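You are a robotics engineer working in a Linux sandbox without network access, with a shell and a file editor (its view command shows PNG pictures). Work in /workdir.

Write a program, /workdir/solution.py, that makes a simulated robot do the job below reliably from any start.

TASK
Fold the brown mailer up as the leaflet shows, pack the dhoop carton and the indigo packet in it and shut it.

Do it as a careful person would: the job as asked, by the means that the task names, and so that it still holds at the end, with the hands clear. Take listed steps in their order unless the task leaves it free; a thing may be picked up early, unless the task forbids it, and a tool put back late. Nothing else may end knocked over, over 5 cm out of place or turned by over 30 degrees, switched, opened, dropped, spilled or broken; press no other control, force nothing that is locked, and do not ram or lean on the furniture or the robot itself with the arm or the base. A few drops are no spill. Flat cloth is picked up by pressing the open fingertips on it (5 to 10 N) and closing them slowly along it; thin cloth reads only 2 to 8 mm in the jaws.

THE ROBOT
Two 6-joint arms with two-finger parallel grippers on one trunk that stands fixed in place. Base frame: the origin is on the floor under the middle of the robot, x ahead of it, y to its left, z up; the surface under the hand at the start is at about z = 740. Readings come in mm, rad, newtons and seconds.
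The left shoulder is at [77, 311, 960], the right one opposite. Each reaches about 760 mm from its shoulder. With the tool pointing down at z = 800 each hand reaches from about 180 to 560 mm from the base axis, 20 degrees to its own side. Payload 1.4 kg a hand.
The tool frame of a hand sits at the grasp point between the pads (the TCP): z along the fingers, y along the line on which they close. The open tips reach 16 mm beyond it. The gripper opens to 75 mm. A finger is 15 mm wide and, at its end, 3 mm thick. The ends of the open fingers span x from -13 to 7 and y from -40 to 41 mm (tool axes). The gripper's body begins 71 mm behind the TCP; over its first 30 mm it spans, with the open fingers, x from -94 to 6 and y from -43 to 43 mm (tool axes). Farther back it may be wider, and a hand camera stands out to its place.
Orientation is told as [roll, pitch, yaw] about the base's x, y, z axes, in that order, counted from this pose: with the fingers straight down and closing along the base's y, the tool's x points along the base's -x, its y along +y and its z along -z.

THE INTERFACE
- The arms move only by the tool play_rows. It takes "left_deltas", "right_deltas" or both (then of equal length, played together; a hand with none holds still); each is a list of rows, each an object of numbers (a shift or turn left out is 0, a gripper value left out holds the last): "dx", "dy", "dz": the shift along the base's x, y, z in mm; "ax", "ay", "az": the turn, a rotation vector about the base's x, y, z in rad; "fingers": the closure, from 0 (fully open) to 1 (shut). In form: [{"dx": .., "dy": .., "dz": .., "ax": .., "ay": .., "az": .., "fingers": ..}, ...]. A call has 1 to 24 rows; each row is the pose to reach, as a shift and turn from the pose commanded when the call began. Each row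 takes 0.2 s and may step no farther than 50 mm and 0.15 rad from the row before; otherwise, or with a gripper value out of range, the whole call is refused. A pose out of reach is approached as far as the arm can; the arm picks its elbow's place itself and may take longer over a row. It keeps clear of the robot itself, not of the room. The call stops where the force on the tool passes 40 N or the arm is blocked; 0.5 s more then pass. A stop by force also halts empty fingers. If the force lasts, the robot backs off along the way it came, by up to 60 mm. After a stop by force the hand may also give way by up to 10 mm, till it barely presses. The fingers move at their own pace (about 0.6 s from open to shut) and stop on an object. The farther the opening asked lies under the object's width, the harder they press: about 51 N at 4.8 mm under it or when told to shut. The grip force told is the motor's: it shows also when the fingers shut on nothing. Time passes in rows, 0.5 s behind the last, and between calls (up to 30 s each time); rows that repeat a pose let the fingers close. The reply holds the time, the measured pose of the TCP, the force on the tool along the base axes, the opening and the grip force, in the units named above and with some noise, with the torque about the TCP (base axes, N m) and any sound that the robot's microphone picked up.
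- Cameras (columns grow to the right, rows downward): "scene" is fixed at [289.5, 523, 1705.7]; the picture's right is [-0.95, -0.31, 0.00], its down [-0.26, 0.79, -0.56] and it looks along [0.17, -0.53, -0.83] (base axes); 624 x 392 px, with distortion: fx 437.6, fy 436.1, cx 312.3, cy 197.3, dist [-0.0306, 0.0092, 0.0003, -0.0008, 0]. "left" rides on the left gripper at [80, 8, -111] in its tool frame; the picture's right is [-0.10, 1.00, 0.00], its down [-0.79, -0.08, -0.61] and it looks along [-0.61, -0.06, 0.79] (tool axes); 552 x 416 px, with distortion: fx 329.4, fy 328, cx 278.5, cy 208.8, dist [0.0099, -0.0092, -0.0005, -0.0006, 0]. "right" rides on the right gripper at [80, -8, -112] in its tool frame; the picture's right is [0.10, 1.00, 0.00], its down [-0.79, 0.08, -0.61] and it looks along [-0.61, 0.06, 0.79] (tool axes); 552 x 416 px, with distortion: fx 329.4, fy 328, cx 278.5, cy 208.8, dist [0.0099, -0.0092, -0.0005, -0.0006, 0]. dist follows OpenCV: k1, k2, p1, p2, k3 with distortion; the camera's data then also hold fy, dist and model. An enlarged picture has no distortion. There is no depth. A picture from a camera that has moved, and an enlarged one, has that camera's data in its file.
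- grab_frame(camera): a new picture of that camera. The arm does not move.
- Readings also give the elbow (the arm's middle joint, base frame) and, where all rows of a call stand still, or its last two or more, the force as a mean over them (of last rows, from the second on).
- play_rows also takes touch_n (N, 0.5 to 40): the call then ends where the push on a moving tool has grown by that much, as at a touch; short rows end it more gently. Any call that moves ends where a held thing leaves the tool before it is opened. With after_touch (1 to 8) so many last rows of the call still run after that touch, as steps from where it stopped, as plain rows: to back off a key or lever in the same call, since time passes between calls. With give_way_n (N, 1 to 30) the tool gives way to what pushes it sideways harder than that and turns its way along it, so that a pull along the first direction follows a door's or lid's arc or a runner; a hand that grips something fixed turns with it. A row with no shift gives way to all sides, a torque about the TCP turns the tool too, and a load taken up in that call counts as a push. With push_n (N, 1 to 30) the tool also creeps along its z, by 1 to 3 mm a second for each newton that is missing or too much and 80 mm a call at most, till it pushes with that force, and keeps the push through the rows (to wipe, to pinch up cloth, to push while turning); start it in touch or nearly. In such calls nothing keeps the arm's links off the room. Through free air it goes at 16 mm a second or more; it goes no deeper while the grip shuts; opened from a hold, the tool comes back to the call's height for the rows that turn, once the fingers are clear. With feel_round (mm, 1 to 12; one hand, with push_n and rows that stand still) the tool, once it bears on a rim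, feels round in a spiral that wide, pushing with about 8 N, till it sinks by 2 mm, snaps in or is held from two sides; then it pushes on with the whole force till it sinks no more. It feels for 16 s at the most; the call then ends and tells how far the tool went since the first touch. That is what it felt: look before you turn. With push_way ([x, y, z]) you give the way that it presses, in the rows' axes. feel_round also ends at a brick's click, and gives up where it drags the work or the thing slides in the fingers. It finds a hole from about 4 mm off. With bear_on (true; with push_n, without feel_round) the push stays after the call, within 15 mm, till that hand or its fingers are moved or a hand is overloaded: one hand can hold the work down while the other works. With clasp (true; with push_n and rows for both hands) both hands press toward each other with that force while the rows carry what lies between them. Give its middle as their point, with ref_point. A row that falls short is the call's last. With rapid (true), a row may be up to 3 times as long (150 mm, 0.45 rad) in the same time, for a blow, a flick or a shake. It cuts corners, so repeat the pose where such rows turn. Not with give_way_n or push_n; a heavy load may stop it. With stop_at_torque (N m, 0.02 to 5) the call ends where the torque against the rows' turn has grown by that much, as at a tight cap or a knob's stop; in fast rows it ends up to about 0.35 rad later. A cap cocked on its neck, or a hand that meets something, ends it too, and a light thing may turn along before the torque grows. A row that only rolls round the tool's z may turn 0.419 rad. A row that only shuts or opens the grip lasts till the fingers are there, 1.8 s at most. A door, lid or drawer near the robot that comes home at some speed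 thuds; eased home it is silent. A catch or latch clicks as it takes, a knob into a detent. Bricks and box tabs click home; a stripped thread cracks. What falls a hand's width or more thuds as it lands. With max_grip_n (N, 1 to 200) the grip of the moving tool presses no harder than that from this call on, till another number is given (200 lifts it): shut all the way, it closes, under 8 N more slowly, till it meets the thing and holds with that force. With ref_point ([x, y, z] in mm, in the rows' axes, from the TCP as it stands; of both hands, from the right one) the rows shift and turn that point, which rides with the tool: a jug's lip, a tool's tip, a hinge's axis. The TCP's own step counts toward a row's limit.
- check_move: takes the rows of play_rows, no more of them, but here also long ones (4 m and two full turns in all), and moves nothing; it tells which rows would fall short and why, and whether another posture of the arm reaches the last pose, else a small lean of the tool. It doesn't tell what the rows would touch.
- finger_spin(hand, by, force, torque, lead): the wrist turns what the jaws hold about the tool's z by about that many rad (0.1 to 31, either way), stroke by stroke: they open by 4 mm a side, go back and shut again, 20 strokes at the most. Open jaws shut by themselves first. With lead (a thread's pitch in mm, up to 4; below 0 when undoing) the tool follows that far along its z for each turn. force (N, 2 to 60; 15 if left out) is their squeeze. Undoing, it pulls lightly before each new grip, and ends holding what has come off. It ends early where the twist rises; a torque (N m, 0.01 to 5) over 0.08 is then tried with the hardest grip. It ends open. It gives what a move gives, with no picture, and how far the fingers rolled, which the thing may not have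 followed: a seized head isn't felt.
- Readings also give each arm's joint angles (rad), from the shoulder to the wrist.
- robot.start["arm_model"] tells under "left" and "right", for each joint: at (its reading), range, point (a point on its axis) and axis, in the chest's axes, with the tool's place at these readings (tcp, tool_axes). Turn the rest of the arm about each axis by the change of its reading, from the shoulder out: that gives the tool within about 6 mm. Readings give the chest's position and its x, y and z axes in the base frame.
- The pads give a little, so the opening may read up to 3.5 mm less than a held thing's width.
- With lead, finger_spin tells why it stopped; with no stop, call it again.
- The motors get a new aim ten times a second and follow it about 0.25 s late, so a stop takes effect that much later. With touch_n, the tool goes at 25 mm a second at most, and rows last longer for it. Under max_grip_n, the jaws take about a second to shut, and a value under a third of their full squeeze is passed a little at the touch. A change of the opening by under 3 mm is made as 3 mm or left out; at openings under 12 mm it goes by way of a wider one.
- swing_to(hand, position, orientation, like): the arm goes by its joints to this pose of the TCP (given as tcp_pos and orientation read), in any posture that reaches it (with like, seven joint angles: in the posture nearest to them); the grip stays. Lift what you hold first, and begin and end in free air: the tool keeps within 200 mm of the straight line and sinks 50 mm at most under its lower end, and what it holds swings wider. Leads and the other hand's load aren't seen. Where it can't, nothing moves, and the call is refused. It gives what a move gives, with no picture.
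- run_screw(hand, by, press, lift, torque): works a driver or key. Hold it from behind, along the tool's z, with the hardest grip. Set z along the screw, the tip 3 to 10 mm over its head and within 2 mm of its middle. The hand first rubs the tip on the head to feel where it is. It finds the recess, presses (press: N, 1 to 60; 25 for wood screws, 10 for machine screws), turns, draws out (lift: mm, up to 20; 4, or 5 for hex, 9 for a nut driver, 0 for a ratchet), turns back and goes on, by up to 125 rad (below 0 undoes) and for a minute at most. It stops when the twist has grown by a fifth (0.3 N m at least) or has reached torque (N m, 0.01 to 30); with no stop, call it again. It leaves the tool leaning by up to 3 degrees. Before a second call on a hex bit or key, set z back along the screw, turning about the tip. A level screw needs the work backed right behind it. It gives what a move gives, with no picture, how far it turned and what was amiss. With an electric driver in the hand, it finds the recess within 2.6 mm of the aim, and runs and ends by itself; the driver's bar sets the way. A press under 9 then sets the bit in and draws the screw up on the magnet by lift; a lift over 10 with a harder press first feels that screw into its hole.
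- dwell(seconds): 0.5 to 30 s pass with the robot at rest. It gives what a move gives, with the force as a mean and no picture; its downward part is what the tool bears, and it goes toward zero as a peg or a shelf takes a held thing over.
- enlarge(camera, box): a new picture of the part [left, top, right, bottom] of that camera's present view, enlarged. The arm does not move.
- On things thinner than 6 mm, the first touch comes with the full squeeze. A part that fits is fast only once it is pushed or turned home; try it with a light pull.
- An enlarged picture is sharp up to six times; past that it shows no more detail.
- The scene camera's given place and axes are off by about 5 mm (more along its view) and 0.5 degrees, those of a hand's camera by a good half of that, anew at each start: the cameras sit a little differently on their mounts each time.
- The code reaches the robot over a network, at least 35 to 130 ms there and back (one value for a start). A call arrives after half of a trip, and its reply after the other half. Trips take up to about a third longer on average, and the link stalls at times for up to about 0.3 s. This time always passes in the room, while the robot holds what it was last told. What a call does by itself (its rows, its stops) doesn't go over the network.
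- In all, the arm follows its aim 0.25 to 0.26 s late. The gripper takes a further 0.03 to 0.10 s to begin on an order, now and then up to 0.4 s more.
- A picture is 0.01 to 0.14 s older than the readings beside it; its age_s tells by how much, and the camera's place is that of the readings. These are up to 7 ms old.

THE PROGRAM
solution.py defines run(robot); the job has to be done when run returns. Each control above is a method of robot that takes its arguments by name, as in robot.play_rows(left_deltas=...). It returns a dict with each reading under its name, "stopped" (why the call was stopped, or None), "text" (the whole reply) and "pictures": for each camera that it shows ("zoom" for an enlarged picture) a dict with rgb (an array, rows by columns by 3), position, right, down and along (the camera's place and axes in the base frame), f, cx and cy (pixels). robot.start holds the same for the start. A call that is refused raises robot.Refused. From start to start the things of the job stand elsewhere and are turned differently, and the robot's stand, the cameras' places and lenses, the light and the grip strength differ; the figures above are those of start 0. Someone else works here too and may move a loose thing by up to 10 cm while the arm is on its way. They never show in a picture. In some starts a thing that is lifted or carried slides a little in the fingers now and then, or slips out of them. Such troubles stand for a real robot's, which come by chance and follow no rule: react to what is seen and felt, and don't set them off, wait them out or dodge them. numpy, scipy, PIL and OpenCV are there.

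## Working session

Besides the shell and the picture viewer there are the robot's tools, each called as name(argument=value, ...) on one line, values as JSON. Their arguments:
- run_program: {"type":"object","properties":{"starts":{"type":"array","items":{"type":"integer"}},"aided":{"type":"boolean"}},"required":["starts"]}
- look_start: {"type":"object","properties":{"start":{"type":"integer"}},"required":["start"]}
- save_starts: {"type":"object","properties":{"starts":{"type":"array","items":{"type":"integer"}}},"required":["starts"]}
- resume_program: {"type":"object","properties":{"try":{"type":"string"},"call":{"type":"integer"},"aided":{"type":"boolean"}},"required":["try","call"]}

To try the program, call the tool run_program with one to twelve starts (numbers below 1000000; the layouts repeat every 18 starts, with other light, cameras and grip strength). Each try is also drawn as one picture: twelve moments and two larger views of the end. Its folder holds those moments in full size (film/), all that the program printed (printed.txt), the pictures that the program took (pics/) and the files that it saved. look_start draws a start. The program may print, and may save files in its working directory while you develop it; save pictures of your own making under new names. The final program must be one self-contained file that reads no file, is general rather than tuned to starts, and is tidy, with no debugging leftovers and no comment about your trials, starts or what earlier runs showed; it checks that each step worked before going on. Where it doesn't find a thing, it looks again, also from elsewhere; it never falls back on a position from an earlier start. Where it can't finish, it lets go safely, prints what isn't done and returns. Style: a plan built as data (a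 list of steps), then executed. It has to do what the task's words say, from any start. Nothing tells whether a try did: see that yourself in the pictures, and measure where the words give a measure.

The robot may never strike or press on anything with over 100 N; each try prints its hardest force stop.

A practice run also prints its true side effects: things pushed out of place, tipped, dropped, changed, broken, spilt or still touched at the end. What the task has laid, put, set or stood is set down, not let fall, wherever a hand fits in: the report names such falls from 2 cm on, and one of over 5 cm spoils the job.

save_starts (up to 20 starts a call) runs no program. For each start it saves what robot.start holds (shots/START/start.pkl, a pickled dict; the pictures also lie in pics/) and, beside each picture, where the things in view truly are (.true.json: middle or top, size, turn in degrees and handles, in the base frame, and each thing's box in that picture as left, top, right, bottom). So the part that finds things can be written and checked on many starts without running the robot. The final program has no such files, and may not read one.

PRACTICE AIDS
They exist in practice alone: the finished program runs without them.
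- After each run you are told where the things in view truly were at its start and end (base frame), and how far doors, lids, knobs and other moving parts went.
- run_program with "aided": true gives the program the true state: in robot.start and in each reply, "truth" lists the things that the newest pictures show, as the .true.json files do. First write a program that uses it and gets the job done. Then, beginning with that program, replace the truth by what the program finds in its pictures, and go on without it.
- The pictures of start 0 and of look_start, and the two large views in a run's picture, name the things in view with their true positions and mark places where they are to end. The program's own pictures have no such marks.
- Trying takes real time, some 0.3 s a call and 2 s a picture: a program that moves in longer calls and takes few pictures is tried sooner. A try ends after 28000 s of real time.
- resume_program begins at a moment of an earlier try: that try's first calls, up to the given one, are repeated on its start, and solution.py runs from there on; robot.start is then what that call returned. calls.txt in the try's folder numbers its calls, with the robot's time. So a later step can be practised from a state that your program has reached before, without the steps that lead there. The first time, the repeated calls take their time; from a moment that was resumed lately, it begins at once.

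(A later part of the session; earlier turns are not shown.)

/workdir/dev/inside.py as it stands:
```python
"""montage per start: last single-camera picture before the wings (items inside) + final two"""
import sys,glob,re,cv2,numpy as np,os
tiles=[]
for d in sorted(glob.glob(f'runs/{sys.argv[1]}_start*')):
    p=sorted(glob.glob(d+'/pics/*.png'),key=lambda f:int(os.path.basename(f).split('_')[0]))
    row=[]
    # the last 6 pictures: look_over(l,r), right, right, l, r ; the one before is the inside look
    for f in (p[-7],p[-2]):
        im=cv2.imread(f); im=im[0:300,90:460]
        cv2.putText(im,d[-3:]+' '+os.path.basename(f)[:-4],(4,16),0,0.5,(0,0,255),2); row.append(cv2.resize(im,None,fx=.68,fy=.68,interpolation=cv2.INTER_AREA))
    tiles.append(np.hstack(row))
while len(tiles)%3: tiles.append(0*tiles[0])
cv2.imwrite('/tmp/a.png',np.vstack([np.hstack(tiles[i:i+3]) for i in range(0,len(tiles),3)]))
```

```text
truly, at the end (base frame, mm): brown mailer middle [451.0, -5.0, 741.0], turned -85.0 degrees; brown mailer left wall top middle [444.0, 85.0, 807.0], turned to 87.9 degrees (shut 90.0, open 0.0); brown mailer right wall top middle [459.0, -94.0, 807.0], turned to 89.3 degrees (shut 90.0, open 0.0); brown mailer left lid wing middle [446.0, 72.0, 781.0], turned to 103.3 degrees (shut 90.0, open 0.0); brown mailer right lid wing middle [459.0, -81.0, 781.0], turned to 103.1 degrees (shut 90.0, open 0.0); brown mailer lid middle [452.0, -4.0, 804.0], turned to 91.3 degrees (shut 90.0, open 0.0); brown mailer right front ear middle [428.0, -97.0, 773.0], turned to 89.5 degrees (shut 90.0, open 0.0); brown mailer left inner wall middle [444.0, 82.0, 775.0], turned to 91.5 degrees (shut 90.0, open 0.0); brown mailer left outer wall middle [443.0, 89.0, 774.0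], turned to 89.6 degrees (shut 90.0, open 0.0); brown mailer left front ear middle [412.0, 82.0, 773.0], turned to 89.5 degrees (shut 90.0, open 0.0); brown mailer right inner wall middle [459.0, -91.0, 775.0], turned to 90.1 degrees (shut 90.0, open 0.0); brown mailer right outer wall middle [460.0, -98.0, 774.0], turned to 89.6 degrees (shut 90.0, open 0.0); brown mailer front wall middle [395.0, -9.0, 774.0], turned to 89.2 degrees (shut 90.0, open 0.0); brown mailer tuck flap middle [398.0, -9.0, 773.0], turned to 88.3 degrees (shut 90.0, open 0.0); brown mailer back wall middle [507.0, 0.0, 774.0], turned to 91.1 degrees (shut 90.0, open 0.0); mailer leaflet middle [747.0, 16.0, 873.0], turned -91.0 degrees
truly, parts that move: brown mailer left back ear turns from 90 (shut) to 0 (open) degrees: 0 at the start, -15 to 145.1 on the way, 89.5 at the end; brown mailer left lid wing turns from 90 (shut) to 0 (open) degrees: 0 at the start, -3.4 to 172 on the way, 103.3 at the end; brown mailer left wall top turns from 90 (shut) to 0 (open) degrees: 0 at the start, -0.5 to 96 on the way, 87.9 at the end; brown mailer left inner wall turns from 90 (shut) to 0 (open) degrees: 0 at the start, 0 to 109.3 on the way, 91.5 at the end; brown mailer left outer wall turns from 90 (shut) to 0 (open) degrees: -0 at the start, -6.9 to 90.4 on the way, 89.6 at the end; brown mailer back wall turns from 90 (shut) to 0 (open) degrees: -0 at the start, -0.1 to 143.3 on the way, 91.1 at the end; brown mailer lid turns from 90 (shut) to 0 (open) degrees: -0 at the start, -73.2 to 91.3 on the way, 91.3 at the end; brown mailer left front ear turns from 90 (shut) to 0 (open) degrees: -0 at the start, -6.2 to 144.8 on the way, 89.5 at the end

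start 215: the program ran to its end; ended at 878 s after 448 calls; force stops 0; side effects: none; picture: runs/134_start215/film.png
truly, at the start (base frame, mm): brown mailer middle [380.0, 66.0, 741.0], turned -121.0 degrees; dhoop carton middle [471.0, 373.0, 749.0], turned -153.0 degrees; brown mailer inside top [384.0, 64.0, 743.0], turned -121.0 degrees; indigo packet middle [461.0, -221.0, 751.0], turned 45.0 degrees; brown mailer right inner wall middle [277.0, -102.0, 741.0], turned to 0.0 degrees (shut 90.0, open 0.0); brown mailer left front ear middle [365.0, 210.0, 741.0], turned to -0.0 degrees (shut 90.0, open 0.0); brown mailer right lid wing middle [476.0, -116.0, 741.0], turned to 0.0 degrees (shut 90.0, open 0.0); brown mailer right back ear middle [395.0, -78.0, 741.0], turned to 0.0 degrees (shut 90.0, open 0.0); brown mailer left inner wall middle [483.0, 234.0, 741.0], turned to 0.0 degrees (shut 90.0, open 0.0); brown mailer left wall top middle [465.0, 204.0, 741.0], turned to 0.0 degrees (shut 90.0, open 0.0); yellow t-shirt middle [494.0, -760.0, 742.0], its own corners (two of the hem, then the upper outer ends) [[289.0, -911.0, 742.0], [290.0, -610.0, 743.0], [596.0, -530.0, 743.0], [596.0, -991.0, 743.0]], the middle of its top edge [675.0, -760.0, 742.0], 100% lying open; brown mailer left outer wall middle [446.0, 174.0, 741.0], turned to -0.0 degrees (shut 90.0, open 0.0)
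truly, at the end (base frame, mm): brown mailer middle [450.0, -2.0, 741.0], turned -84.0 degrees; brown mailer left wall top middle [440.0, 88.0, 807.0], turned to 89.0 degrees (shut 90.0, open 0.0); brown mailer right wall top middle [460.0, -92.0, 807.0], turned to 88.7 degrees (shut 90.0, open 0.0); brown mailer left lid wing middle [443.0, 74.0, 781.0], turned to 103.3 degrees (shut 90.0, open 0.0); brown mailer right lid wing middle [460.0, -78.0, 781.0], turned to 103.1 degrees (shut 90.0, open 0.0); brown mailer left inner wall middle [441.0, 84.0, 775.0], turned to 90.4 degrees (shut 90.0, open 0.0); brown mailer left outer wall middle [440.0, 91.0, 774.0], turned to 89.6 degrees (shut 90.0, open 0.0); brown mailer lid middle [450.0, -2.0, 804.0], turned to 91.3 degrees (shut 90.0, open 0.0); brown mailer right front ear middle [428.0, -95.0, 773.0], turned to 89.5 degrees (shut 90.0, open 0.0); brown mailer left front ear middle [409.0, 84.0, 773.0], turned to 89.5 degrees (shut 90.0, open 0.0); brown mailer right inner wall middle [459.0, -88.0, 775.0], turned to 90.7 degrees (shut 90.0, open 0.0); brown mailer right outer wall middle [460.0, -95.0, 774.0], turned to 89.6 degrees (shut 90.0, open 0.0); brown mailer front wall middle [393.0, -8.0, 774.0], turned to 89.3 degrees (shut 90.0, open 0.0); brown mailer tuck flap middle [396.0, -8.0, 773.0], turned to 88.3 degrees (shut 90.0, open 0.0); brown mailer back wall middle [506.0, 4.0, 774.0], turned to 91.1 degrees (shut 90.0, open 0.0); mailer leaflet middle [820.0, 31.0, 873.0], turned -95.0 degrees
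truly, parts that move: brown mailer right inner wall turns from 90 (shut) to 0 (open) degrees: 0 at the start, 0 to 103.1 on the way, 90.7 at the end; brown mailer left front ear turns from 90 (shut) to 0 (open) degrees: -0 at the start, -6.7 to 145.1 on the way, 89.5 at the end; brown mailer right lid wing turns from 90 (shut) to 0 (open) degrees: 0 at the start, -0.8 to 172 on the way, 103.1 at the end; brown mailer right back ear turns from 90 (shut) to 0 (open) degrees: 0 at the start, -10.7 to 144.2 on the way, 89.5 at the end; brown mailer left inner wall turns from 90 (shut) to 0 (open) degrees: 0 at the start, 0 to 110.7 on the way, 90.4 at the end; brown mailer left wall top turns from 90 (shut) to 0 (open) degrees: 0 at the start, 0 to 90.9 on the way, 89 at the end; brown mailer left outer wall turns from 90 (shut) to 0 (open) degrees: -0 at the start, -5.9 to 90.5 on the way, 89.6 at the end; brown mailer front wall turns from 90 (shut) to 0 (open) degrees: 0 at the start, -1.4 to 139.3 on the way, 89.3 at the end
find the blank: the views of the blank do not agree

start 216: the program ran to its end; ended at 918 s after 480 calls; force stops 0; side effects: none; picture: runs/134_start216/film.png
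truly, at the start (base frame, mm): brown mailer middle [413.0, -31.0, 741.0], turned -110.0 degrees; dhoop carton middle [397.0, 266.0, 749.0], turned -153.0 degrees; brown mailer inside top [417.0, -32.0, 743.0], turned -110.0 degrees; indigo packet middle [637.0, -256.0, 751.0], turned -96.0 degrees; brown mailer right inner wall middle [345.0, -216.0, 741.0], turned to 0.0 degrees (shut 90.0, open 0.0); brown mailer right wall top middle [358.0, -183.0, 741.0], turned to 0.0 degrees (shut 90.0, open 0.0); brown mailer right outer wall middle [370.0, -149.0, 741.0], turned to -0.0 degrees (shut 90.0, open 0.0); brown mailer right back ear middle [456.0, -169.0, 741.0], turned to 0.0 degrees (shut 90.0, open 0.0); brown mailer left front ear middle [370.0, 107.0, 741.0], turned to -0.0 degrees (shut 90.0, open 0.0); brown mailer right front ear middle [291.0, -109.0, 741.0], turned to -0.0 degrees (shut 90.0, open 0.0); brown mailer left inner wall middle [480.0, 154.0, 741.0], turned to 0.0 degrees (shut 90.0, open 0.0)
truly, at the end (base frame, mm): brown mailer middle [452.0, -5.0, 741.0], turned -83.0 degrees; brown mailer right wall top middle [463.0, -95.0, 807.0], turned to 89.1 degrees (shut 90.0, open 0.0); brown mailer left wall top middle [441.0, 85.0, 807.0], turned to 87.8 degrees (shut 90.0, open 0.0); brown mailer right lid wing middle [462.0, -81.0, 781.0], turned to 103.1 degrees (shut 90.0, open 0.0); brown mailer left lid wing middle [444.0, 71.0, 781.0], turned to 103.3 degrees (shut 90.0, open 0.0); brown mailer lid middle [452.0, -5.0, 804.0], turned to 91.5 degrees (shut 90.0, open 0.0); brown mailer right front ear middle [431.0, -98.0, 773.0], turned to 89.5 degrees (shut 90.0, open 0.0); brown mailer right inner wall middle [462.0, -91.0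, 775.0], turned to 90.3 degrees (shut 90.0, open 0.0); brown mailer right outer wall middle [463.0, -98.0, 774.0], turned to 89.6 degrees (shut 90.0, open 0.0); brown mailer left inner wall middle [442.0, 81.0, 775.0], turned to 91.6 degrees (shut 90.0, open 0.0); brown mailer left outer wall middle [441.0, 88.0, 774.0], turned to 89.6 degrees (shut 90.0, open 0.0); brown mailer left front ear middle [410.0, 81.0, 773.0], turned to 89.5 degrees (shut 90.0, open 0.0); brown mailer front wall middle [395.0, -12.0, 774.0], turned to 89.3 degrees (shut 90.0, open 0.0); brown mailer tuck flap middle [399.0, -11.0, 773.0], turned to 88.1 degrees (shut 90.0, open 0.0); brown mailer back wall middle [508.0, 2.0, 774.0], turned to 90.9 degrees (shut 90.0, open 0.0); mailer leaflet middle [841.0, 19.0, 873.0], turned -89.0 degrees
truly, parts that move: brown mailer right inner wall turns from 90 (shut) to 0 (open) degrees: 0 at the start, 0 to 106.6 on the way, 90.3 at the end; brown mailer right wall top turns from 90 (shut) to 0 (open) degrees: 0 at the start, -0.2 to 97.9 on the way, 89.1 at the end; brown mailer right outer wall turns from 90 (shut) to 0 (open) degrees: -0 at the start, -5.1 to 90.4 on the way, 89.6 at the end; brown mailer right back ear turns from 90 (shut) to 0 (open) degrees: 0 at the start, -14.1 to 144.6 on the way, 89.5 at the end; brown mailer left front ear turns from 90 (shut) to 0 (open) degrees: -0 at the start, -5.7 to 144.7 on the way, 89.5 at the end; brown mailer right front ear turns from 90 (shut) to 0 (open) degrees: -0 at the start, -5.7 to 145.2 on the way, 89.5 at the end; brown mailer left inner wall turns from 90 (shut) to 0 (open) degrees: 0 at the start, 0 to 110 on the way, 91.6 at the end; brown mailer left outer wall turns from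 90 (shut) to 0 (open) degrees: -0 at the start, -5.1 to 90.4 on the way, 89.6 at the end

start 217: the program ran to its end; ended at 819 s after 408 calls; force stops 0; side effects: none; picture: runs/134_start217/film.png
truly, at the start (base frame, mm): brown mailer middle [332.0, 98.0, 741.0], turned -103.0 degrees; dhoop carton middle [603.0, 239.0, 749.0], turned 90.0 degrees; brown mailer inside top [336.0, 97.0, 743.0], turned -103.0 degrees; indigo packet middle [561.0, -287.0, 751.0], turned -27.0 degrees; brown mailer right inner wall middle [286.0, -93.0, 741.0], turned to 0.0 degrees (shut 90.0, open 0.0); brown mailer right wall top middle [294.0, -59.0, 741.0], turned to 0.0 degrees (shut 90.0, open 0.0); brown mailer right outer wall middle [302.0, -24.0, 741.0], turned to -0.0 degrees (shut 90.0, open 0.0); brown mailer right back ear middle [390.0, -34.0, 741.0], turned to 0.0 degrees (shut 90.0, open 0.0); brown mailer right front ear middle [220.0, 7.0, 741.0], turned to -0.0 degrees (shut 90.0, open 0.0); brown mailer right lid wing middle [479.0, -46.0, 741.0], turned to 0.0 degrees (shut 90.0, open 0.0); brown mailer back wall middle [418.0, 78.0, 741.0], turned to -0.0 degrees (shut 90.0, open 0.0); brown mailer front wall middle [245.0, 119.0, 741.0], turned to 0.0 degrees (shut 90.0, open 0.0); brown mailer lid middle [503.0, 58.0, 741.0], turned to -0.0 degrees (shut 90.0, open 0.0); brown mailer tuck flap middle [585.0, 38.0, 741.0], turned to -0.0 degrees (shut 90.0, open 0.0); brown mailer left inner wall middle [377.0, 290.0, 741.0], turned to 0.0 degrees (shut 90.0, open 0.0); brown mailer left back ear middle [444.0, 190.0, 741.0], turned to 0.0 degrees (shut 90.0, open 0.0)
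truly, at the end (base frame, mm): brown mailer middle [448.0, -8.0, 741.0], turned -84.0 degrees; brown mailer left wall top middle [437.0, 82.0, 807.0], turned to 88.5 degrees (shut 90.0, open 0.0); brown mailer right wall top middle [458.0, -97.0, 807.0], turned to 89.1 degrees (shut 90.0, open 0.0); brown mailer left lid wing middle [440.0, 69.0, 781.0], turned to 103.3 degrees (shut 90.0, open 0.0); brown mailer left outer wall middle [437.0, 85.0, 774.0], turned to 89.6 degrees (shut 90.0, open 0.0); brown mailer left inner wall middle [438.0, 78.0, 775.0], turned to 90.9 degrees (shut 90.0, open 0.0); brown mailer right lid wing middle [457.0, -84.0, 781.0], turned to 103.1 degrees (shut 90.0, open 0.0); brown mailer left front ear middle [406.0, 78.0, 773.0], turned to 89.5 degrees (shut 90.0, open 0.0); brown mailer lid middle [448.0, -8.0, 804.0], turned to 91.3 degrees (shut 90.0, open 0.0); brown mailer right front ear middle [426.0, -101.0, 773.0], turned to 89.5 degrees (shut 90.0, open 0.0); brown mailer right inner wall middle [457.0, -93.0, 775.0], turned to 90.3 degrees (shut 90.0, open 0.0); brown mailer right outer wall middle [458.0, -101.0, 774.0], turned to 89.6 degrees (shut 90.0, open 0.0); brown mailer front wall middle [391.0, -14.0, 774.0], turned to 89.3 degrees (shut 90.0, open 0.0); brown mailer tuck flap middle [394.0, -14.0, 773.0], turned to 88.3 degrees (shut 90.0, open 0.0); brown mailer back wall middle [503.0, -1.0, 774.0], turned to 91.1 degrees (shut 90.0, open 0.0); mailer leaflet middle [777.0, 19.0, 873.0], turned -87.0 degrees
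truly, parts that move: brown mailer right inner wall turns from 90 (shut) to 0 (open) degrees: 0 at the start, 0 to 105.4 on the way, 90.3 at the end; brown mailer right wall top turns from 90 (shut) to 0 (open) degrees: 0 at the start, 0 to 94.5 on the way, 89.1 at the end; brown mailer right outer wall turns from 90 (shut) to 0 (open) degrees: -0 at the start, -5.5 to 90.5 on the way, 89.6 at the end; brown mailer right back ear turns from 90 (shut) to 0 (open) degrees: 0 at the start, -14.2 to 144.8 on the way, 89.5 at the end; brown mailer right front ear turns from 90 (shut) to 0 (open) degrees: -0 at the start, -6.7 to 145.5 on the way, 89.5 at the end; brown mailer right lid wing turns from 90 (shut) to 0 (open) degrees: 0 at the start, -1.8 to 172 on the way, 103.1 at the end; brown mailer back wall turns from 90 (shut) to 0 (open) degrees: -0 at the start, -0.1 to 144.2 on the way, 91.1 at the end; brown mailer front wall turns from 90 (shut) to 0 (open) degrees: 0 at the start, -1.1 to 139.4 on the way, 89.3 at the end

start 230: the program ran to its end; ended at 848 s after 440 calls; force stops 0; side effects: none; picture: runs/134_start230/film.png
truly, at the start (base frame, mm): brown mailer middle [315.0, 0.0, 741.0], turned -69.0 degrees; indigo packet middle [491.0, -297.0, 751.0], turned -77.0 degrees; brown mailer left inner wall middle [245.0, 184.0, 741.0], turned to 0.0 degrees (shut 90.0, open 0.0); brown mailer left wall top middle [257.0, 151.0, 741.0], turned to 0.0 degrees (shut 90.0, open 0.0); brown mailer right inner wall middle [386.0, -184.0, 741.0], turned to 0.0 degrees (shut 90.0, open 0.0); brown mailer left back ear middle [356.0, 139.0, 741.0], turned to 0.0 degrees (shut 90.0, open 0.0); brown mailer left outer wall middle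 [270.0, 118.0, 741.0], turned to -0.0 degrees (shut 90.0, open 0.0); brown mailer right front ear middle [275.0, -139.0, 741.0], turned to -0.0 degrees (shut 90.0, open 0.0); brown mailer left lid wing middle [442.0, 162.0, 741.0], turned to 0.0 degrees (shut 90.0, open 0.0); brown mailer right wall top middle [373.0, -151.0, 741.0], turned to 0.0 degrees (shut 90.0, open 0.0); brown mailer right outer wall middle [360.0, -118.0, 741.0], turned to -0.0 degrees (shut 90.0, open 0.0)
truly, at the end (base frame, mm): brown mailer middle [449.0, -7.0, 741.0], turned -83.0 degrees; brown mailer left wall top middle [438.0, 82.0, 807.0], turned to 88.0 degrees (shut 90.0, open 0.0); brown mailer right wall top middle [460.0, -97.0, 807.0], turned to 89.1 degrees (shut 90.0, open 0.0); brown mailer left lid wing middle [441.0, 69.0, 781.0], turned to 103.3 degrees (shut 90.0, open 0.0); brown mailer right lid wing middle [460.0, -83.0, 781.0], turned to 103.1 degrees (shut 90.0, open 0.0); brown mailer left inner wall middle [438.0, 79.0, 775.0], turned to 91.4 degrees (shut 90.0, open 0.0); brown mailer left outer wall middle [437.0, 86.0, 774.0], turned to 89.6 degrees (shut 90.0, open 0.0); brown mailer lid middle [449.0, -7.0, 804.0], turned to 91.3 degrees (shut 90.0, open 0.0); brown mailer right front ear middle [429.0, -100.0, 773.0], turned to 89.5 degrees (shut 90.0, open 0.0); brown mailer left front ear middle [406.0, 78.0, 773.0], turned to 89.5 degrees (shut 90.0, open 0.0); brown mailer right inner wall middle [460.0, -93.0, 775.0], turned to 90.2 degrees (shut 90.0, open 0.0); brown mailer right outer wall middle [461.0, -100.0, 774.0], turned to 89.6 degrees (shut 90.0, open 0.0); brown mailer front wall middle [392.0, -14.0, 774.0], turned to 89.3 degrees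 (shut 90.0, open 0.0); brown mailer tuck flap middle [395.0, -14.0, 773.0], turned to 88.3 degrees (shut 90.0, open 0.0); brown mailer back wall middle [504.0, 0.0, 774.0], turned to 91.1 degrees (shut 90.0, open 0.0); mailer leaflet middle [769.0, -29.0, 873.0], turned -89.0 degrees
truly, parts that move: brown mailer left inner wall turns from 90 (shut) to 0 (open) degrees: 0 at the start, 0 to 109.5 on the way, 91.4 at the end; brown mailer left wall top turns from 90 (shut) to 0 (open) degrees: 0 at the start, -1 to 95.6 on the way, 88 at the end; brown mailer right inner wall turns from 90 (shut) to 0 (open) degrees: 0 at the start, 0 to 108.5 on the way, 90.2 at the end; brown mailer left back ear turns from 90 (shut) to 0 (open) degrees: 0 at the start, -14.8 to 145 on the way, 89.5 at the end; brown mailer left outer wall turns from 90 (shut) to 0 (open) degrees: -0 at the start, -4.6 to 90.4 on the way, 89.6 at the end; brown mailer right front ear turns from 90 (shut) to 0 (open) degrees: -0 at the start, -5.7 to 145.3 on the way, 89.5 at the end; brown mailer left lid wing turns from 90 (shut) to 0 (open) degrees: 0 at the start, -4.2 to 172 on the way, 103.3 at the end; brown mailer right wall top turns from 90 (shut) to 0 (open) degrees: 0 at the start, -0.2 to 97.2 on the way, 89.1 at the end
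pack the dhoop carton: the left hand holds 0.0 mm

start 231: the program ran to its end; ended at 764 s after 383 calls; force stops 0; side effects: none; picture: runs/134_start231/film.png
truly, at the start (base frame, mm): brown mailer middle [327.0, 25.0, 741.0], turned -65.0 degrees; dhoop carton middle [308.0, 367.0, 749.0], turned 95.0 degrees; brown mailer inside top [331.0, 27.0, 743.0], turned -65.0 degrees; indigo packet middle [534.0, -221.0, 751.0], turned -108.0 degrees; brown mailer left back ear middle [359.0, 166.0, 741.0], turned to 0.0 degrees (shut 90.0, open 0.0); brown mailer left outer wall middle [275.0, 140.0, 741.0], turned to -0.0 degrees (shut 90.0, open 0.0); brown mailer left lid wing middle [444.0, 195.0, 741.0], turned to 0.0 degrees (shut 90.0, open 0.0); brown mailer left wall top middle [260.0, 173.0, 741.0], turned to 0.0 degrees (shut 90.0, open 0.0); brown mailer back wall middle [408.0, 62.0, 741.0], turned to -0.0 degrees (shut 90.0, open 0.0); brown mailer left inner wall middle [245.0, 205.0, 741.0], turned to 0.0 degrees (shut 90.0, open 0.0); brown mailer lid middle [488.0, 99.0, 741.0], turned to -0.0 degrees (shut 90.0, open 0.0); brown mailer left front ear middle [200.0, 94.0, 741.0], turned to -0.0 degrees (shut 90.0, open 0.0); brown mailer tuck flap middle [564.0, 133.0, 741.0], turned to -0.0 degrees (shut 90.0, open 0.0); brown mailer front wall middle [247.0, -11.0, 741.0], turned to 0.0 degrees (shut 90.0, open 0.0); brown mailer right back ear middle [455.0, -43.0, 741.0], turned to 0.0 degrees (shut 90.0, open 0.0); brown mailer right lid wing middle [532.0, 2.0, 741.0], turned to 0.0 degrees (shut 90.0, open 0.0)
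truly, at the end (base frame, mm): brown mailer middle [453.0, -3.0, 741.0], turned -84.0 degrees; brown mailer left wall top middle [443.0, 87.0, 807.0], turned to 88.4 degrees (shut 90.0, open 0.0); brown mailer right wall top middle [463.0, -92.0, 807.0], turned to 88.5 degrees (shut 90.0, open 0.0); brown mailer right lid wing middle [462.0, -78.0, 781.0], turned to 103.1 degrees (shut 90.0, open 0.0); brown mailer left lid wing middle [446.0, 74.0, 781.0], turned to 103.3 degrees (shut 90.0, open 0.0); brown mailer lid middle [453.0, -2.0, 804.0], turned to 91.3 degrees (shut 90.0, open 0.0); brown mailer right front ear middle [431.0, -96.0, 773.0], turned to 89.5 degrees (shut 90.0, open 0.0); brown mailer right inner wall middle [462.0, -88.0, 775.0], turned to 90.9 degrees (shut 90.0, open 0.0); brown mailer left inner wall middle [443.0, 83.0, 775.0], turned to 91.0 degrees (shut 90.0, open 0.0); brown mailer left outer wall middle [443.0, 90.0, 774.0], turned to 89.6 degrees (shut 90.0, open 0.0); brown mailer right outer wall middle [463.0, -96.0, 774.0], turned to 89.6 degrees (shut 90.0, open 0.0); brown mailer left front ear middle [411.0, 84.0, 773.0], turned to 89.5 degrees (shut 90.0, open 0.0); brown mailer front wall middle [396.0, -9.0, 774.0], turned to 89.3 degrees (shut 90.0, open 0.0); brown mailer tuck flap middle [399.0, -8.0, 773.0], turned to 88.3 degrees (shut 90.0, open 0.0); brown mailer back wall middle [508.0, 4.0, 774.0], turned to 91.1 degrees (shut 90.0, open 0.0); mailer leaflet middle [784.0, 35.0, 873.0], turned -89.0 degrees
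truly, parts that move: brown mailer left back ear turns from 90 (shut) to 0 (open) degrees: 0 at the start, -14.8 to 145.2 on the way, 89.5 at the end; brown mailer left outer wall turns from 90 (shut) to 0 (open) degrees: -0 at the start, -5 to 90.4 on the way, 89.6 at the end; brown mailer left lid wing turns from 90 (shut) to 0 (open) degrees: 0 at the start, -3.3 to 172 on the way, 103.3 at the end; brown mailer left wall top turns from 90 (shut) to 0 (open) degrees: 0 at the start, -0.9 to 90.8 on the way, 88.4 at the end; brown mailer back wall turns from 90 (shut) to 0 (open) degrees: -0 at the start, -0.1 to 143.2 on the way, 91.1 at the end; brown mailer left inner wall turns from 90 (shut) to 0 (open) degrees: 0 at the start, 0 to 108.5 on the way, 91 at the end; brown mailer lid turns from 90 (shut) to 0 (open) degrees: -0 at the start, -72.5 to 91.3 on the way, 91.3 at the end; brown mailer left front ear turns from 90 (shut) to 0 (open) degrees: -0 at the start, -6.6 to 145 on the way, 89.5 at the end

start 232: the program ran to its end; ended at 937 s after 487 calls; force stops 1, the hardest at 40 N; side effects: none; picture: runs/134_start232/film.png
truly, at the start (base frame, mm): brown mailer middle [361.0, -9.0, 741.0], turned -59.0 degrees; dhoop carton middle [348.0, 294.0, 749.0], turned -9.0 degrees; brown mailer inside top [364.0, -7.0, 743.0], turned -59.0 degrees; indigo packet middle [407.0, -253.0, 751.0], turned -74.0 degrees; brown mailer right front ear middle [345.0, -153.0, 741.0], turned to -0.0 degrees (shut 90.0, open 0.0); brown mailer front wall middle [285.0, -55.0, 741.0], turned to 0.0 degrees (shut 90.0, open 0.0); brown mailer right outer wall middle [426.0, -117.0, 741.0], turned to -0.0 degrees (shut 90.0, open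 0.0); brown mailer right wall top middle [445.0, -148.0, 741.0], turned to 0.0 degrees (shut 90.0, open 0.0); brown mailer left wall top middle [277.0, 130.0, 741.0], turned to 0.0 degrees (shut 90.0, open 0.0); brown mailer left outer wall middle [296.0, 99.0, 741.0], turned to -0.0 degrees (shut 90.0, open 0.0); brown mailer left front ear middle [227.0, 44.0, 741.0], turned to -0.0 degrees (shut 90.0, open 0.0); brown mailer left inner wall middle [259.0, 160.0, 741.0], turned to 0.0 degrees (shut 90.0, open 0.0); brown mailer right inner wall middle [463.0, -178.0, 741.0], turned to 0.0 degrees (shut 90.0, open 0.0); brown mailer left back ear middle [377.0, 135.0, 741.0], turned to 0.0 degrees (shut 90.0, open 0.0); brown mailer right back ear middle [496.0, -62.0, 741.0], turned to 0.0 degrees (shut 90.0, open 0.0); brown mailer back wall middle [437.0, 37.0, 741.0], turned to -0.0 degrees (shut 90.0, open 0.0)
truly, at the end (base frame, mm): brown mailer middle [441.0, -9.0, 741.0], turned -86.0 degrees; brown mailer right wall top middle [446.0, -99.0, 807.0], turned to 89.0 degrees (shut 90.0, open 0.0); brown mailer left wall top middle [435.0, 81.0, 807.0], turned to 88.5 degrees (shut 90.0, open 0.0); brown mailer right lid wing middle [447.0, -85.0, 781.0], turned to 103.1 degrees (shut 90.0, open 0.0); brown mailer left lid wing middle [437.0, 67.0, 781.0], turned to 103.3 degrees (shut 90.0, open 0.0); brown mailer lid middle [441.0, -9.0, 804.0], turned to 91.3 degrees (shut 90.0, open 0.0); brown mailer right front ear middle [415.0, -101.0, 773.0], turned to 89.5 degrees (shut 90.0, open 0.0); brown mailer right inner wall middle [446.0, -95.0, 775.0], turned to 90.4 degrees (shut 90.0, open 0.0); brown mailer right outer wall middle [447.0, -102.0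, 774.0], turned to 89.6 degrees (shut 90.0, open 0.0); brown mailer left outer wall middle [435.0, 84.0, 774.0], turned to 89.6 degrees (shut 90.0, open 0.0); brown mailer left inner wall middle [435.0, 77.0, 775.0], turned to 90.9 degrees (shut 90.0, open 0.0); brown mailer left front ear middle [403.0, 79.0, 773.0], turned to 89.5 degrees (shut 90.0, open 0.0); brown mailer front wall middle [384.0, -13.0, 774.0], turned to 89.3 degrees (shut 90.0, open 0.0); brown mailer tuck flap middle [387.0, -12.0, 773.0], turned to 88.3 degrees (shut 90.0, open 0.0); brown mailer back wall middle [497.0, -6.0, 774.0], turned to 91.1 degrees (shut 90.0, open 0.0); mailer leaflet middle [747.0, 16.0, 873.0], turned -91.0 degrees
truly, parts that move: brown mailer right front ear turns from 90 (shut) to 0 (open) degrees: -0 at the start, -6.4 to 145.1 on the way, 89.5 at the end; brown mailer front wall turns from 90 (shut) to 0 (open) degrees: 0 at the start, -1.3 to 139.2 on the way, 89.3 at the end; brown mailer right outer wall turns from 90 (shut) to 0 (open) degrees: -0 at the start, -4.6 to 90.4 on the way, 89.6 at the end; brown mailer right wall top turns from 90 (shut) to 0 (open) degrees: 0 at the start, 0 to 94.9 on the way, 89 at the end; brown mailer left wall top turns from 90 (shut) to 0 (open) degrees: 0 at the start, 0 to 97.3 on the way, 88.5 at the end; brown mailer left outer wall turns from 90 (shut) to 0 (open) degrees: -0 at the start, -4.7 to 90.4 on the way, 89.6 at the end; brown mailer left front ear turns from 90 (shut) to 0 (open) degrees: -0 at the start, -6.4 to 144.6 on the way, 89.5 at the end; brown mailer left inner wall turns from 90 (shut) to 0 (open) degrees: 0 at the start, 0 to 110.5 on the way, 90.9 at the end
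see that the dhoop carton is out of the way: the fingers did not get down beside the dhoop carton

start 233: the program ran to its end; ended at 821 s after 403 calls; force stops 0; side effects: none; picture: runs/134_start233/film.png
truly, at the start (base frame, mm): brown mailer middle [380.0, 66.0, 741.0], turned -121.0 degrees; dhoop carton middle [471.0, 373.0, 749.0], turned -153.0 degrees; brown mailer inside top [384.0, 64.0, 743.0], turned -121.0 degrees; indigo packet middle [461.0, -221.0, 751.0], turned 45.0 degrees; brown mailer right wall top middle [296.0, -72.0, 741.0], turned to 0.0 degrees (shut 90.0, open 0.0); brown mailer right outer wall middle [315.0, -41.0, 741.0], turned to -0.0 degrees (shut 90.0, open 0.0); brown mailer right inner wall middle [277.0, -102.0, 741.0], turned to 0.0 degrees (shut 90.0, open 0.0); brown mailer right back ear middle [395.0, -78.0, 741.0], turned to 0.0 degrees (shut 90.0, open 0.0); brown mailer right front ear middle [246.0, 14.0, 741.0], turned to -0.0 degrees (shut 90.0, open 0.0); brown mailer right lid wing middle [476.0, -116.0, 741.0], turned to 0.0 degrees (shut 90.0, open 0.0); brown mailer back wall middle [456.0, 20.0, 741.0], turned to -0.0 degrees (shut 90.0, open 0.0); brown mailer front wall middle [305.0, 112.0, 741.0], turned to 0.0 degrees (shut 90.0, open 0.0); brown mailer lid middle [531.0, -26.0, 741.0], turned to -0.0 degrees (shut 90.0, open 0.0); brown mailer tuck flap middle [602.0, -70.0, 741.0], turned to -0.0 degrees (shut 90.0, open 0.0); brown mailer left back ear middle [515.0, 119.0, 741.0], turned to 0.0 degrees (shut 90.0, open 0.0); brown mailer left outer wall middle [446.0, 174.0, 741.0], turned to -0.0 degrees (shut 90.0, open 0.0)
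truly, at the end (base frame, mm): brown mailer middle [450.0, -5.0, 741.0], turned -82.0 degrees; brown mailer left wall top middle [438.0, 85.0, 807.0], turned to 88.4 degrees (shut 90.0, open 0.0); brown mailer right wall top middle [462.0, -94.0, 807.0], turned to 89.4 degrees (shut 90.0, open 0.0); brown mailer left lid wing middle [441.0, 71.0, 781.0], turned to 103.3 degrees (shut 90.0, open 0.0); brown mailer right lid wing middle [461.0, -81.0, 781.0], turned to 103.1 degrees (shut 90.0, open 0.0); brown mailer left outer wall middle [437.0, 88.0, 774.0], turned to 89.6 degrees (shut 90.0, open 0.0); brown mailer left inner wall middle [438.0, 81.0, 775.0], turned to 91.0 degrees (shut 90.0, open 0.0); brown mailer lid middle [450.0, -5.0, 804.0], turned to 91.3 degrees (shut 90.0, open 0.0); brown mailer left front ear middle [406.0, 80.0, 773.0], turned to 89.5 degrees (shut 90.0, open 0.0); brown mailer right front ear middle [430.0, -98.0, 773.0], turned to 89.5 degrees (shut 90.0, open 0.0); brown mailer right inner wall middle [461.0, -90.0, 775.0], turned to 89.9 degrees (shut 90.0, open 0.0); brown mailer right outer wall middle [462.0, -98.0, 774.0], turned to 89.6 degrees (shut 90.0, open 0.0); brown mailer front wall middle [393.0, -12.0, 774.0], turned to 89.3 degrees (shut 90.0, open 0.0); brown mailer tuck flap middle [396.0, -12.0, 773.0], turned to 88.3 degrees (shut 90.0, open 0.0); brown mailer back wall middle [505.0, 3.0, 774.0], turned to 91.1 degrees (shut 90.0, open 0.0); mailer leaflet middle [820.0, 31.0, 873.0], turned -95.0 degrees
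truly, parts that move: brown mailer right wall top turns from 90 (shut) to 0 (open) degrees: 0 at the start, 0 to 97.3 on the way, 89.4 at the end; brown mailer right outer wall turns from 90 (shut) to 0 (open) degrees: -0 at the start, -4.5 to 90.5 on the way, 89.6 at the end; brown mailer right inner wall turns from 90 (shut) to 0 (open) degrees: 0 at the start, 0 to 106.6 on the way, 89.9 at the end; brown mailer right back ear turns from 90 (shut) to 0 (open) degrees: 0 at the start, -10.9 to 144.7 on the way, 89.5 at the end; brown mailer right front ear turns from 90 (shut) to 0 (open) degrees: -0 at the start, -6.7 to 145.1 on the way, 89.5 at the end; brown mailer right lid wing turns from 90 (shut) to 0 (open) degrees: 0 at the start, -0.9 to 172 on the way, 103.1 at the end; brown mailer back wall turns from 90 (shut) to 0 (open) degrees: -0 at the start, -0.1 to 142.2 on the way, 91.1 at the end; brown mailer front wall turns from 90 (shut) to 0 (open) degrees: 0 at the start, -1.2 to 139.5 on the way, 89.3 at the end
see that the indigo packet is out of the way: the right hand holds 0.0 mm

start 234: the program ran to its end; ended at 832 s after 424 calls; force stops 0; side effects: none; picture: runs/134_start234/film.png
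truly, at the start (base frame, mm): brown mailer middle [413.0, -31.0, 741.0], turned -110.0 degrees; dhoop carton middle [397.0, 266.0, 749.0], turned -153.0 degrees; brown mailer inside top [417.0, -32.0, 743.0], turned -110.0 degrees; indigo packet middle [637.0, -256.0, 751.0], turned -96.0 degrees; brown mailer front wall middle [330.0, -1.0, 741.0], turned to 0.0 degrees (shut 90.0, open 0.0); brown mailer left front ear middle [370.0, 107.0, 741.0], turned to -0.0 degrees (shut 90.0, open 0.0); brown mailer right front ear middle [291.0, -109.0, 741.0], turned to -0.0 degrees (shut 90.0, open 0.0); brown mailer left outer wall middle [456.0, 87.0, 741.0], turned to -0.0 degrees (shut 90.0, open 0.0); brown mailer left wall top middle [468.0, 121.0, 741.0], turned to 0.0 degrees (shut 90.0, open 0.0); brown mailer right outer wall middle [370.0, -149.0, 741.0], turned to -0.0 degrees (shut 90.0, open 0.0); brown mailer left inner wall middle [480.0, 154.0, 741.0], turned to 0.0 degrees (shut 90.0, open 0.0); brown mailer right wall top middle [358.0, -183.0, 741.0], turned to 0.0 degrees (shut 90.0, open 0.0); brown mailer back wall middle [497.0, -62.0, 741.0], turned to -0.0 degrees (shut 90.0, open 0.0); brown mailer left back ear middle [535.0, 47.0, 741.0], turned to 0.0 degrees (shut 90.0, open 0.0); brown mailer right inner wall middle [345.0, -216.0, 741.0], turned to 0.0 degrees (shut 90.0, open 0.0); brown mailer right back ear middle [456.0, -169.0, 741.0], turned to 0.0 degrees (shut 90.0, open 0.0)
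truly, at the end (base frame, mm): brown mailer middle [451.0, -8.0, 741.0], turned -82.0 degrees; brown mailer left wall top middle [438.0, 81.0, 807.0], turned to 87.8 degrees (shut 90.0, open 0.0); brown mailer right wall top middle [464.0, -97.0, 807.0], turned to 89.1 degrees (shut 90.0, open 0.0); brown mailer left lid wing middle [441.0, 68.0, 781.0], turned to 103.3 degrees (shut 90.0, open 0.0); brown mailer right lid wing middle [463.0, -84.0, 781.0], turned to 103.1 degrees (shut 90.0, open 0.0); brown mailer right front ear middle [432.0, -102.0, 773.0], turned to 89.5 degrees (shut 90.0, open 0.0); brown mailer lid middle [451.0, -8.0, 804.0], turned to 91.3 degrees (shut 90.0, open 0.0); brown mailer left inner wall middle [439.0, 77.0, 775.0], turned to 91.6 degrees (shut 90.0, open 0.0); brown mailer left outer wall middle [438.0, 84.0, 774.0], turned to 89.6 degrees (shut 90.0, open 0.0); brown mailer right inner wall middle [463.0, -94.0, 775.0], turned to 90.3 degrees (shut 90.0, open 0.0); brown mailer right outer wall middle [464.0, -101.0, 774.0], turned to 89.6 degrees (shut 90.0, open 0.0); brown mailer left front ear middle [407.0, 77.0, 773.0], turned to 89.5 degrees (shut 90.0, open 0.0); brown mailer front wall middle [395.0, -16.0, 774.0], turned to 89.3 degrees (shut 90.0, open 0.0); brown mailer tuck flap middle [398.0, -16.0, 773.0], turned to 88.3 degrees (shut 90.0, open 0.0); brown mailer back wall middle [506.0, 0.0, 774.0], turned to 91.1 degrees (shut 90.0, open 0.0); mailer leaflet middle [841.0, 19.0, 873.0], turned -89.0 degrees
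truly, parts that move: brown mailer front wall turns from 90 (shut) to 0 (open) degrees: 0 at the start, -1.4 to 139.4 on the way, 89.3 at the end; brown mailer left front ear turns from 90 (shut) to 0 (open) degrees: -0 at the start, -6.7 to 144.8 on the way, 89.5 at the end; brown mailer right front ear turns from 90 (shut) to 0 (open) degrees: -0 at the start, -6.7 to 145 on the way, 89.5 at the end; brown mailer left outer wall turns from 90 (shut) to 0 (open) degrees: -0 at the start, -4.7 to 90.5 on the way, 89.6 at the end; brown mailer left wall top turns from 90 (shut) to 0 (open) degrees: 0 at the start, 0 to 90.2 on the way, 87.8 at the end; brown mailer right outer wall turns from 90 (shut) to 0 (open) degrees: -0 at the start, -4.9 to 90.4 on the way, 89.6 at the end; brown mailer left inner wall turns from 90 (shut) to 0 (open) degrees: 0 at the start, 0 to 112 on the way, 91.6 at the end; brown mailer right wall top turns from 90 (shut) to 0 (open) degrees: 0 at the start, 0 to 90.4 on the way, 89.1 at the end

start 235: the program ran to its end; ended at 802 s after 394 calls; force stops 0; side effects: none; picture: runs/134_start235/film.png
truly, at the start (base frame, mm): brown mailer middle [332.0, 98.0, 741.0], turned -103.0 degrees; dhoop carton middle [603.0, 239.0, 749.0], turned 90.0 degrees; brown mailer inside top [336.0, 97.0, 743.0], turned -103.0 degrees; indigo packet middle [561.0, -287.0, 751.0], turned -27.0 degrees; brown mailer left outer wall middle [361.0, 221.0, 741.0], turned to -0.0 degrees (shut 90.0, open 0.0); brown mailer left wall top middle [369.0, 256.0, 741.0], turned to 0.0 degrees (shut 90.0, open 0.0); brown mailer left inner wall middle [377.0, 290.0, 741.0], turned to 0.0 degrees (shut 90.0, open 0.0); brown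 mailer left front ear middle [273.0, 231.0, 741.0], turned to -0.0 degrees (shut 90.0, open 0.0); brown mailer right inner wall middle [286.0, -93.0, 741.0], turned to 0.0 degrees (shut 90.0, open 0.0); brown mailer left back ear middle [444.0, 190.0, 741.0], turned to 0.0 degrees (shut 90.0, open 0.0); brown mailer right wall top middle [294.0, -59.0, 741.0], turned to 0.0 degrees (shut 90.0, open 0.0); brown mailer right outer wall middle [302.0, -24.0, 741.0], turned to -0.0 degrees (shut 90.0, open 0.0); brown mailer right back ear middle [390.0, -34.0, 741.0], turned to 0.0 degrees (shut 90.0, open 0.0); brown mailer front wall middle [245.0, 119.0, 741.0], turned to 0.0 degrees (shut 90.0, open 0.0); brown mailer right front ear middle [220.0, 7.0, 741.0], turned to -0.0 degrees (shut 90.0, open 0.0); brown mailer back wall middle [418.0, 78.0, 741.0], turned to -0.0 degrees (shut 90.0, open 0.0)
truly, at the end (base frame, mm): brown mailer middle [447.0, -7.0, 741.0], turned -84.0 degrees; brown mailer left wall top middle [438.0, 83.0, 807.0], turned to 89.1 degrees (shut 90.0, open 0.0); brown mailer right wall top middle [456.0, -96.0, 807.0], turned to 89.2 degrees (shut 90.0, open 0.0); brown mailer left lid wing middle [441.0, 70.0, 781.0], turned to 103.3 degrees (shut 90.0, open 0.0); brown mailer right lid wing middle [456.0, -83.0, 781.0], turned to 103.1 degrees (shut 90.0, open 0.0); brown mailer left outer wall middle [438.0, 87.0, 774.0], turned to 89.6 degrees (shut 90.0, open 0.0); brown mailer left inner wall middle [438.0, 79.0, 775.0], turned to 90.3 degrees (shut 90.0, open 0.0); brown mailer left front ear middle [406.0, 80.0, 773.0], turned to 89.5 degrees (shut 90.0, open 0.0); brown mailer lid middle [447.0, -7.0, 804.0], turned to 91.3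 degrees (shut 90.0, open 0.0); brown mailer right front ear middle [425.0, -99.0, 773.0], turned to 89.5 degrees (shut 90.0, open 0.0); brown mailer right inner wall middle [456.0, -92.0, 775.0], turned to 90.2 degrees (shut 90.0, open 0.0); brown mailer right outer wall middle [456.0, -100.0, 774.0], turned to 89.6 degrees (shut 90.0, open 0.0); brown mailer front wall middle [390.0, -12.0, 774.0], turned to 89.3 degrees (shut 90.0, open 0.0); brown mailer tuck flap middle [393.0, -12.0, 773.0], turned to 88.3 degrees (shut 90.0, open 0.0); brown mailer back wall middle [503.0, -1.0, 774.0], turned to 91.1 degrees (shut 90.0, open 0.0); mailer leaflet middle [777.0, 19.0, 873.0], turned -87.0 degrees
truly, parts that move: brown mailer left outer wall turns from 90 (shut) to 0 (open) degrees: -0 at the start, -4.6 to 90.5 on the way, 89.6 at the end; brown mailer left wall top turns from 90 (shut) to 0 (open) degrees: 0 at the start, 0 to 96.8 on the way, 89.1 at the end; brown mailer left inner wall turns from 90 (shut) to 0 (open) degrees: 0 at the start, 0 to 104.1 on the way, 90.3 at the end; brown mailer left front ear turns from 90 (shut) to 0 (open) degrees: -0 at the start, -7 to 144.5 on the way, 89.5 at the end; brown mailer right inner wall turns from 90 (shut) to 0 (open) degrees: 0 at the start, 0 to 104.8 on the way, 90.2 at the end; brown mailer left back ear turns from 90 (shut) to 0 (open) degrees: 0 at the start, -14.7 to 144.7 on the way, 89.5 at the end; brown mailer right wall top turns from 90 (shut) to 0 (open) degrees: 0 at the start, 0 to 97.7 on the way, 89.2 at the end; brown mailer right outer wall turns from 90 (shut) to 0 (open) degrees: -0 at the start, -4.6 to 90.5 on the way, 89.6 at the end
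```

```bash
cd /workdir
python3 dev/inside.py 134; for d in runs/134_start*; do echo "$d: $(cat $d/printed.txt | tr '\n' '|')"; done; grep -v "play_rows$\|grab_frame$\|dwell$" runs/134_start232/calls.txt | cut -c1-200 | head
```

```text
runs/134_start212: 
runs/134_start213: 
runs/134_start214: 
runs/134_start215: find the blank: the views of the blank do not agree|
runs/134_start216: 
runs/134_start217: 
runs/134_start230: pack the dhoop carton: the left hand holds 0.0 mm|
runs/134_start231: 
runs/134_start232: see that the dhoop carton is out of the way: the fingers did not get down beside the dhoop carton|
runs/134_start233: see that the indigo packet is out of the way: the right hand holds 0.0 mm|
runs/134_start234: 
runs/134_start235: 
324 643.9 s swing_to
325 644.7 s swing_to
```

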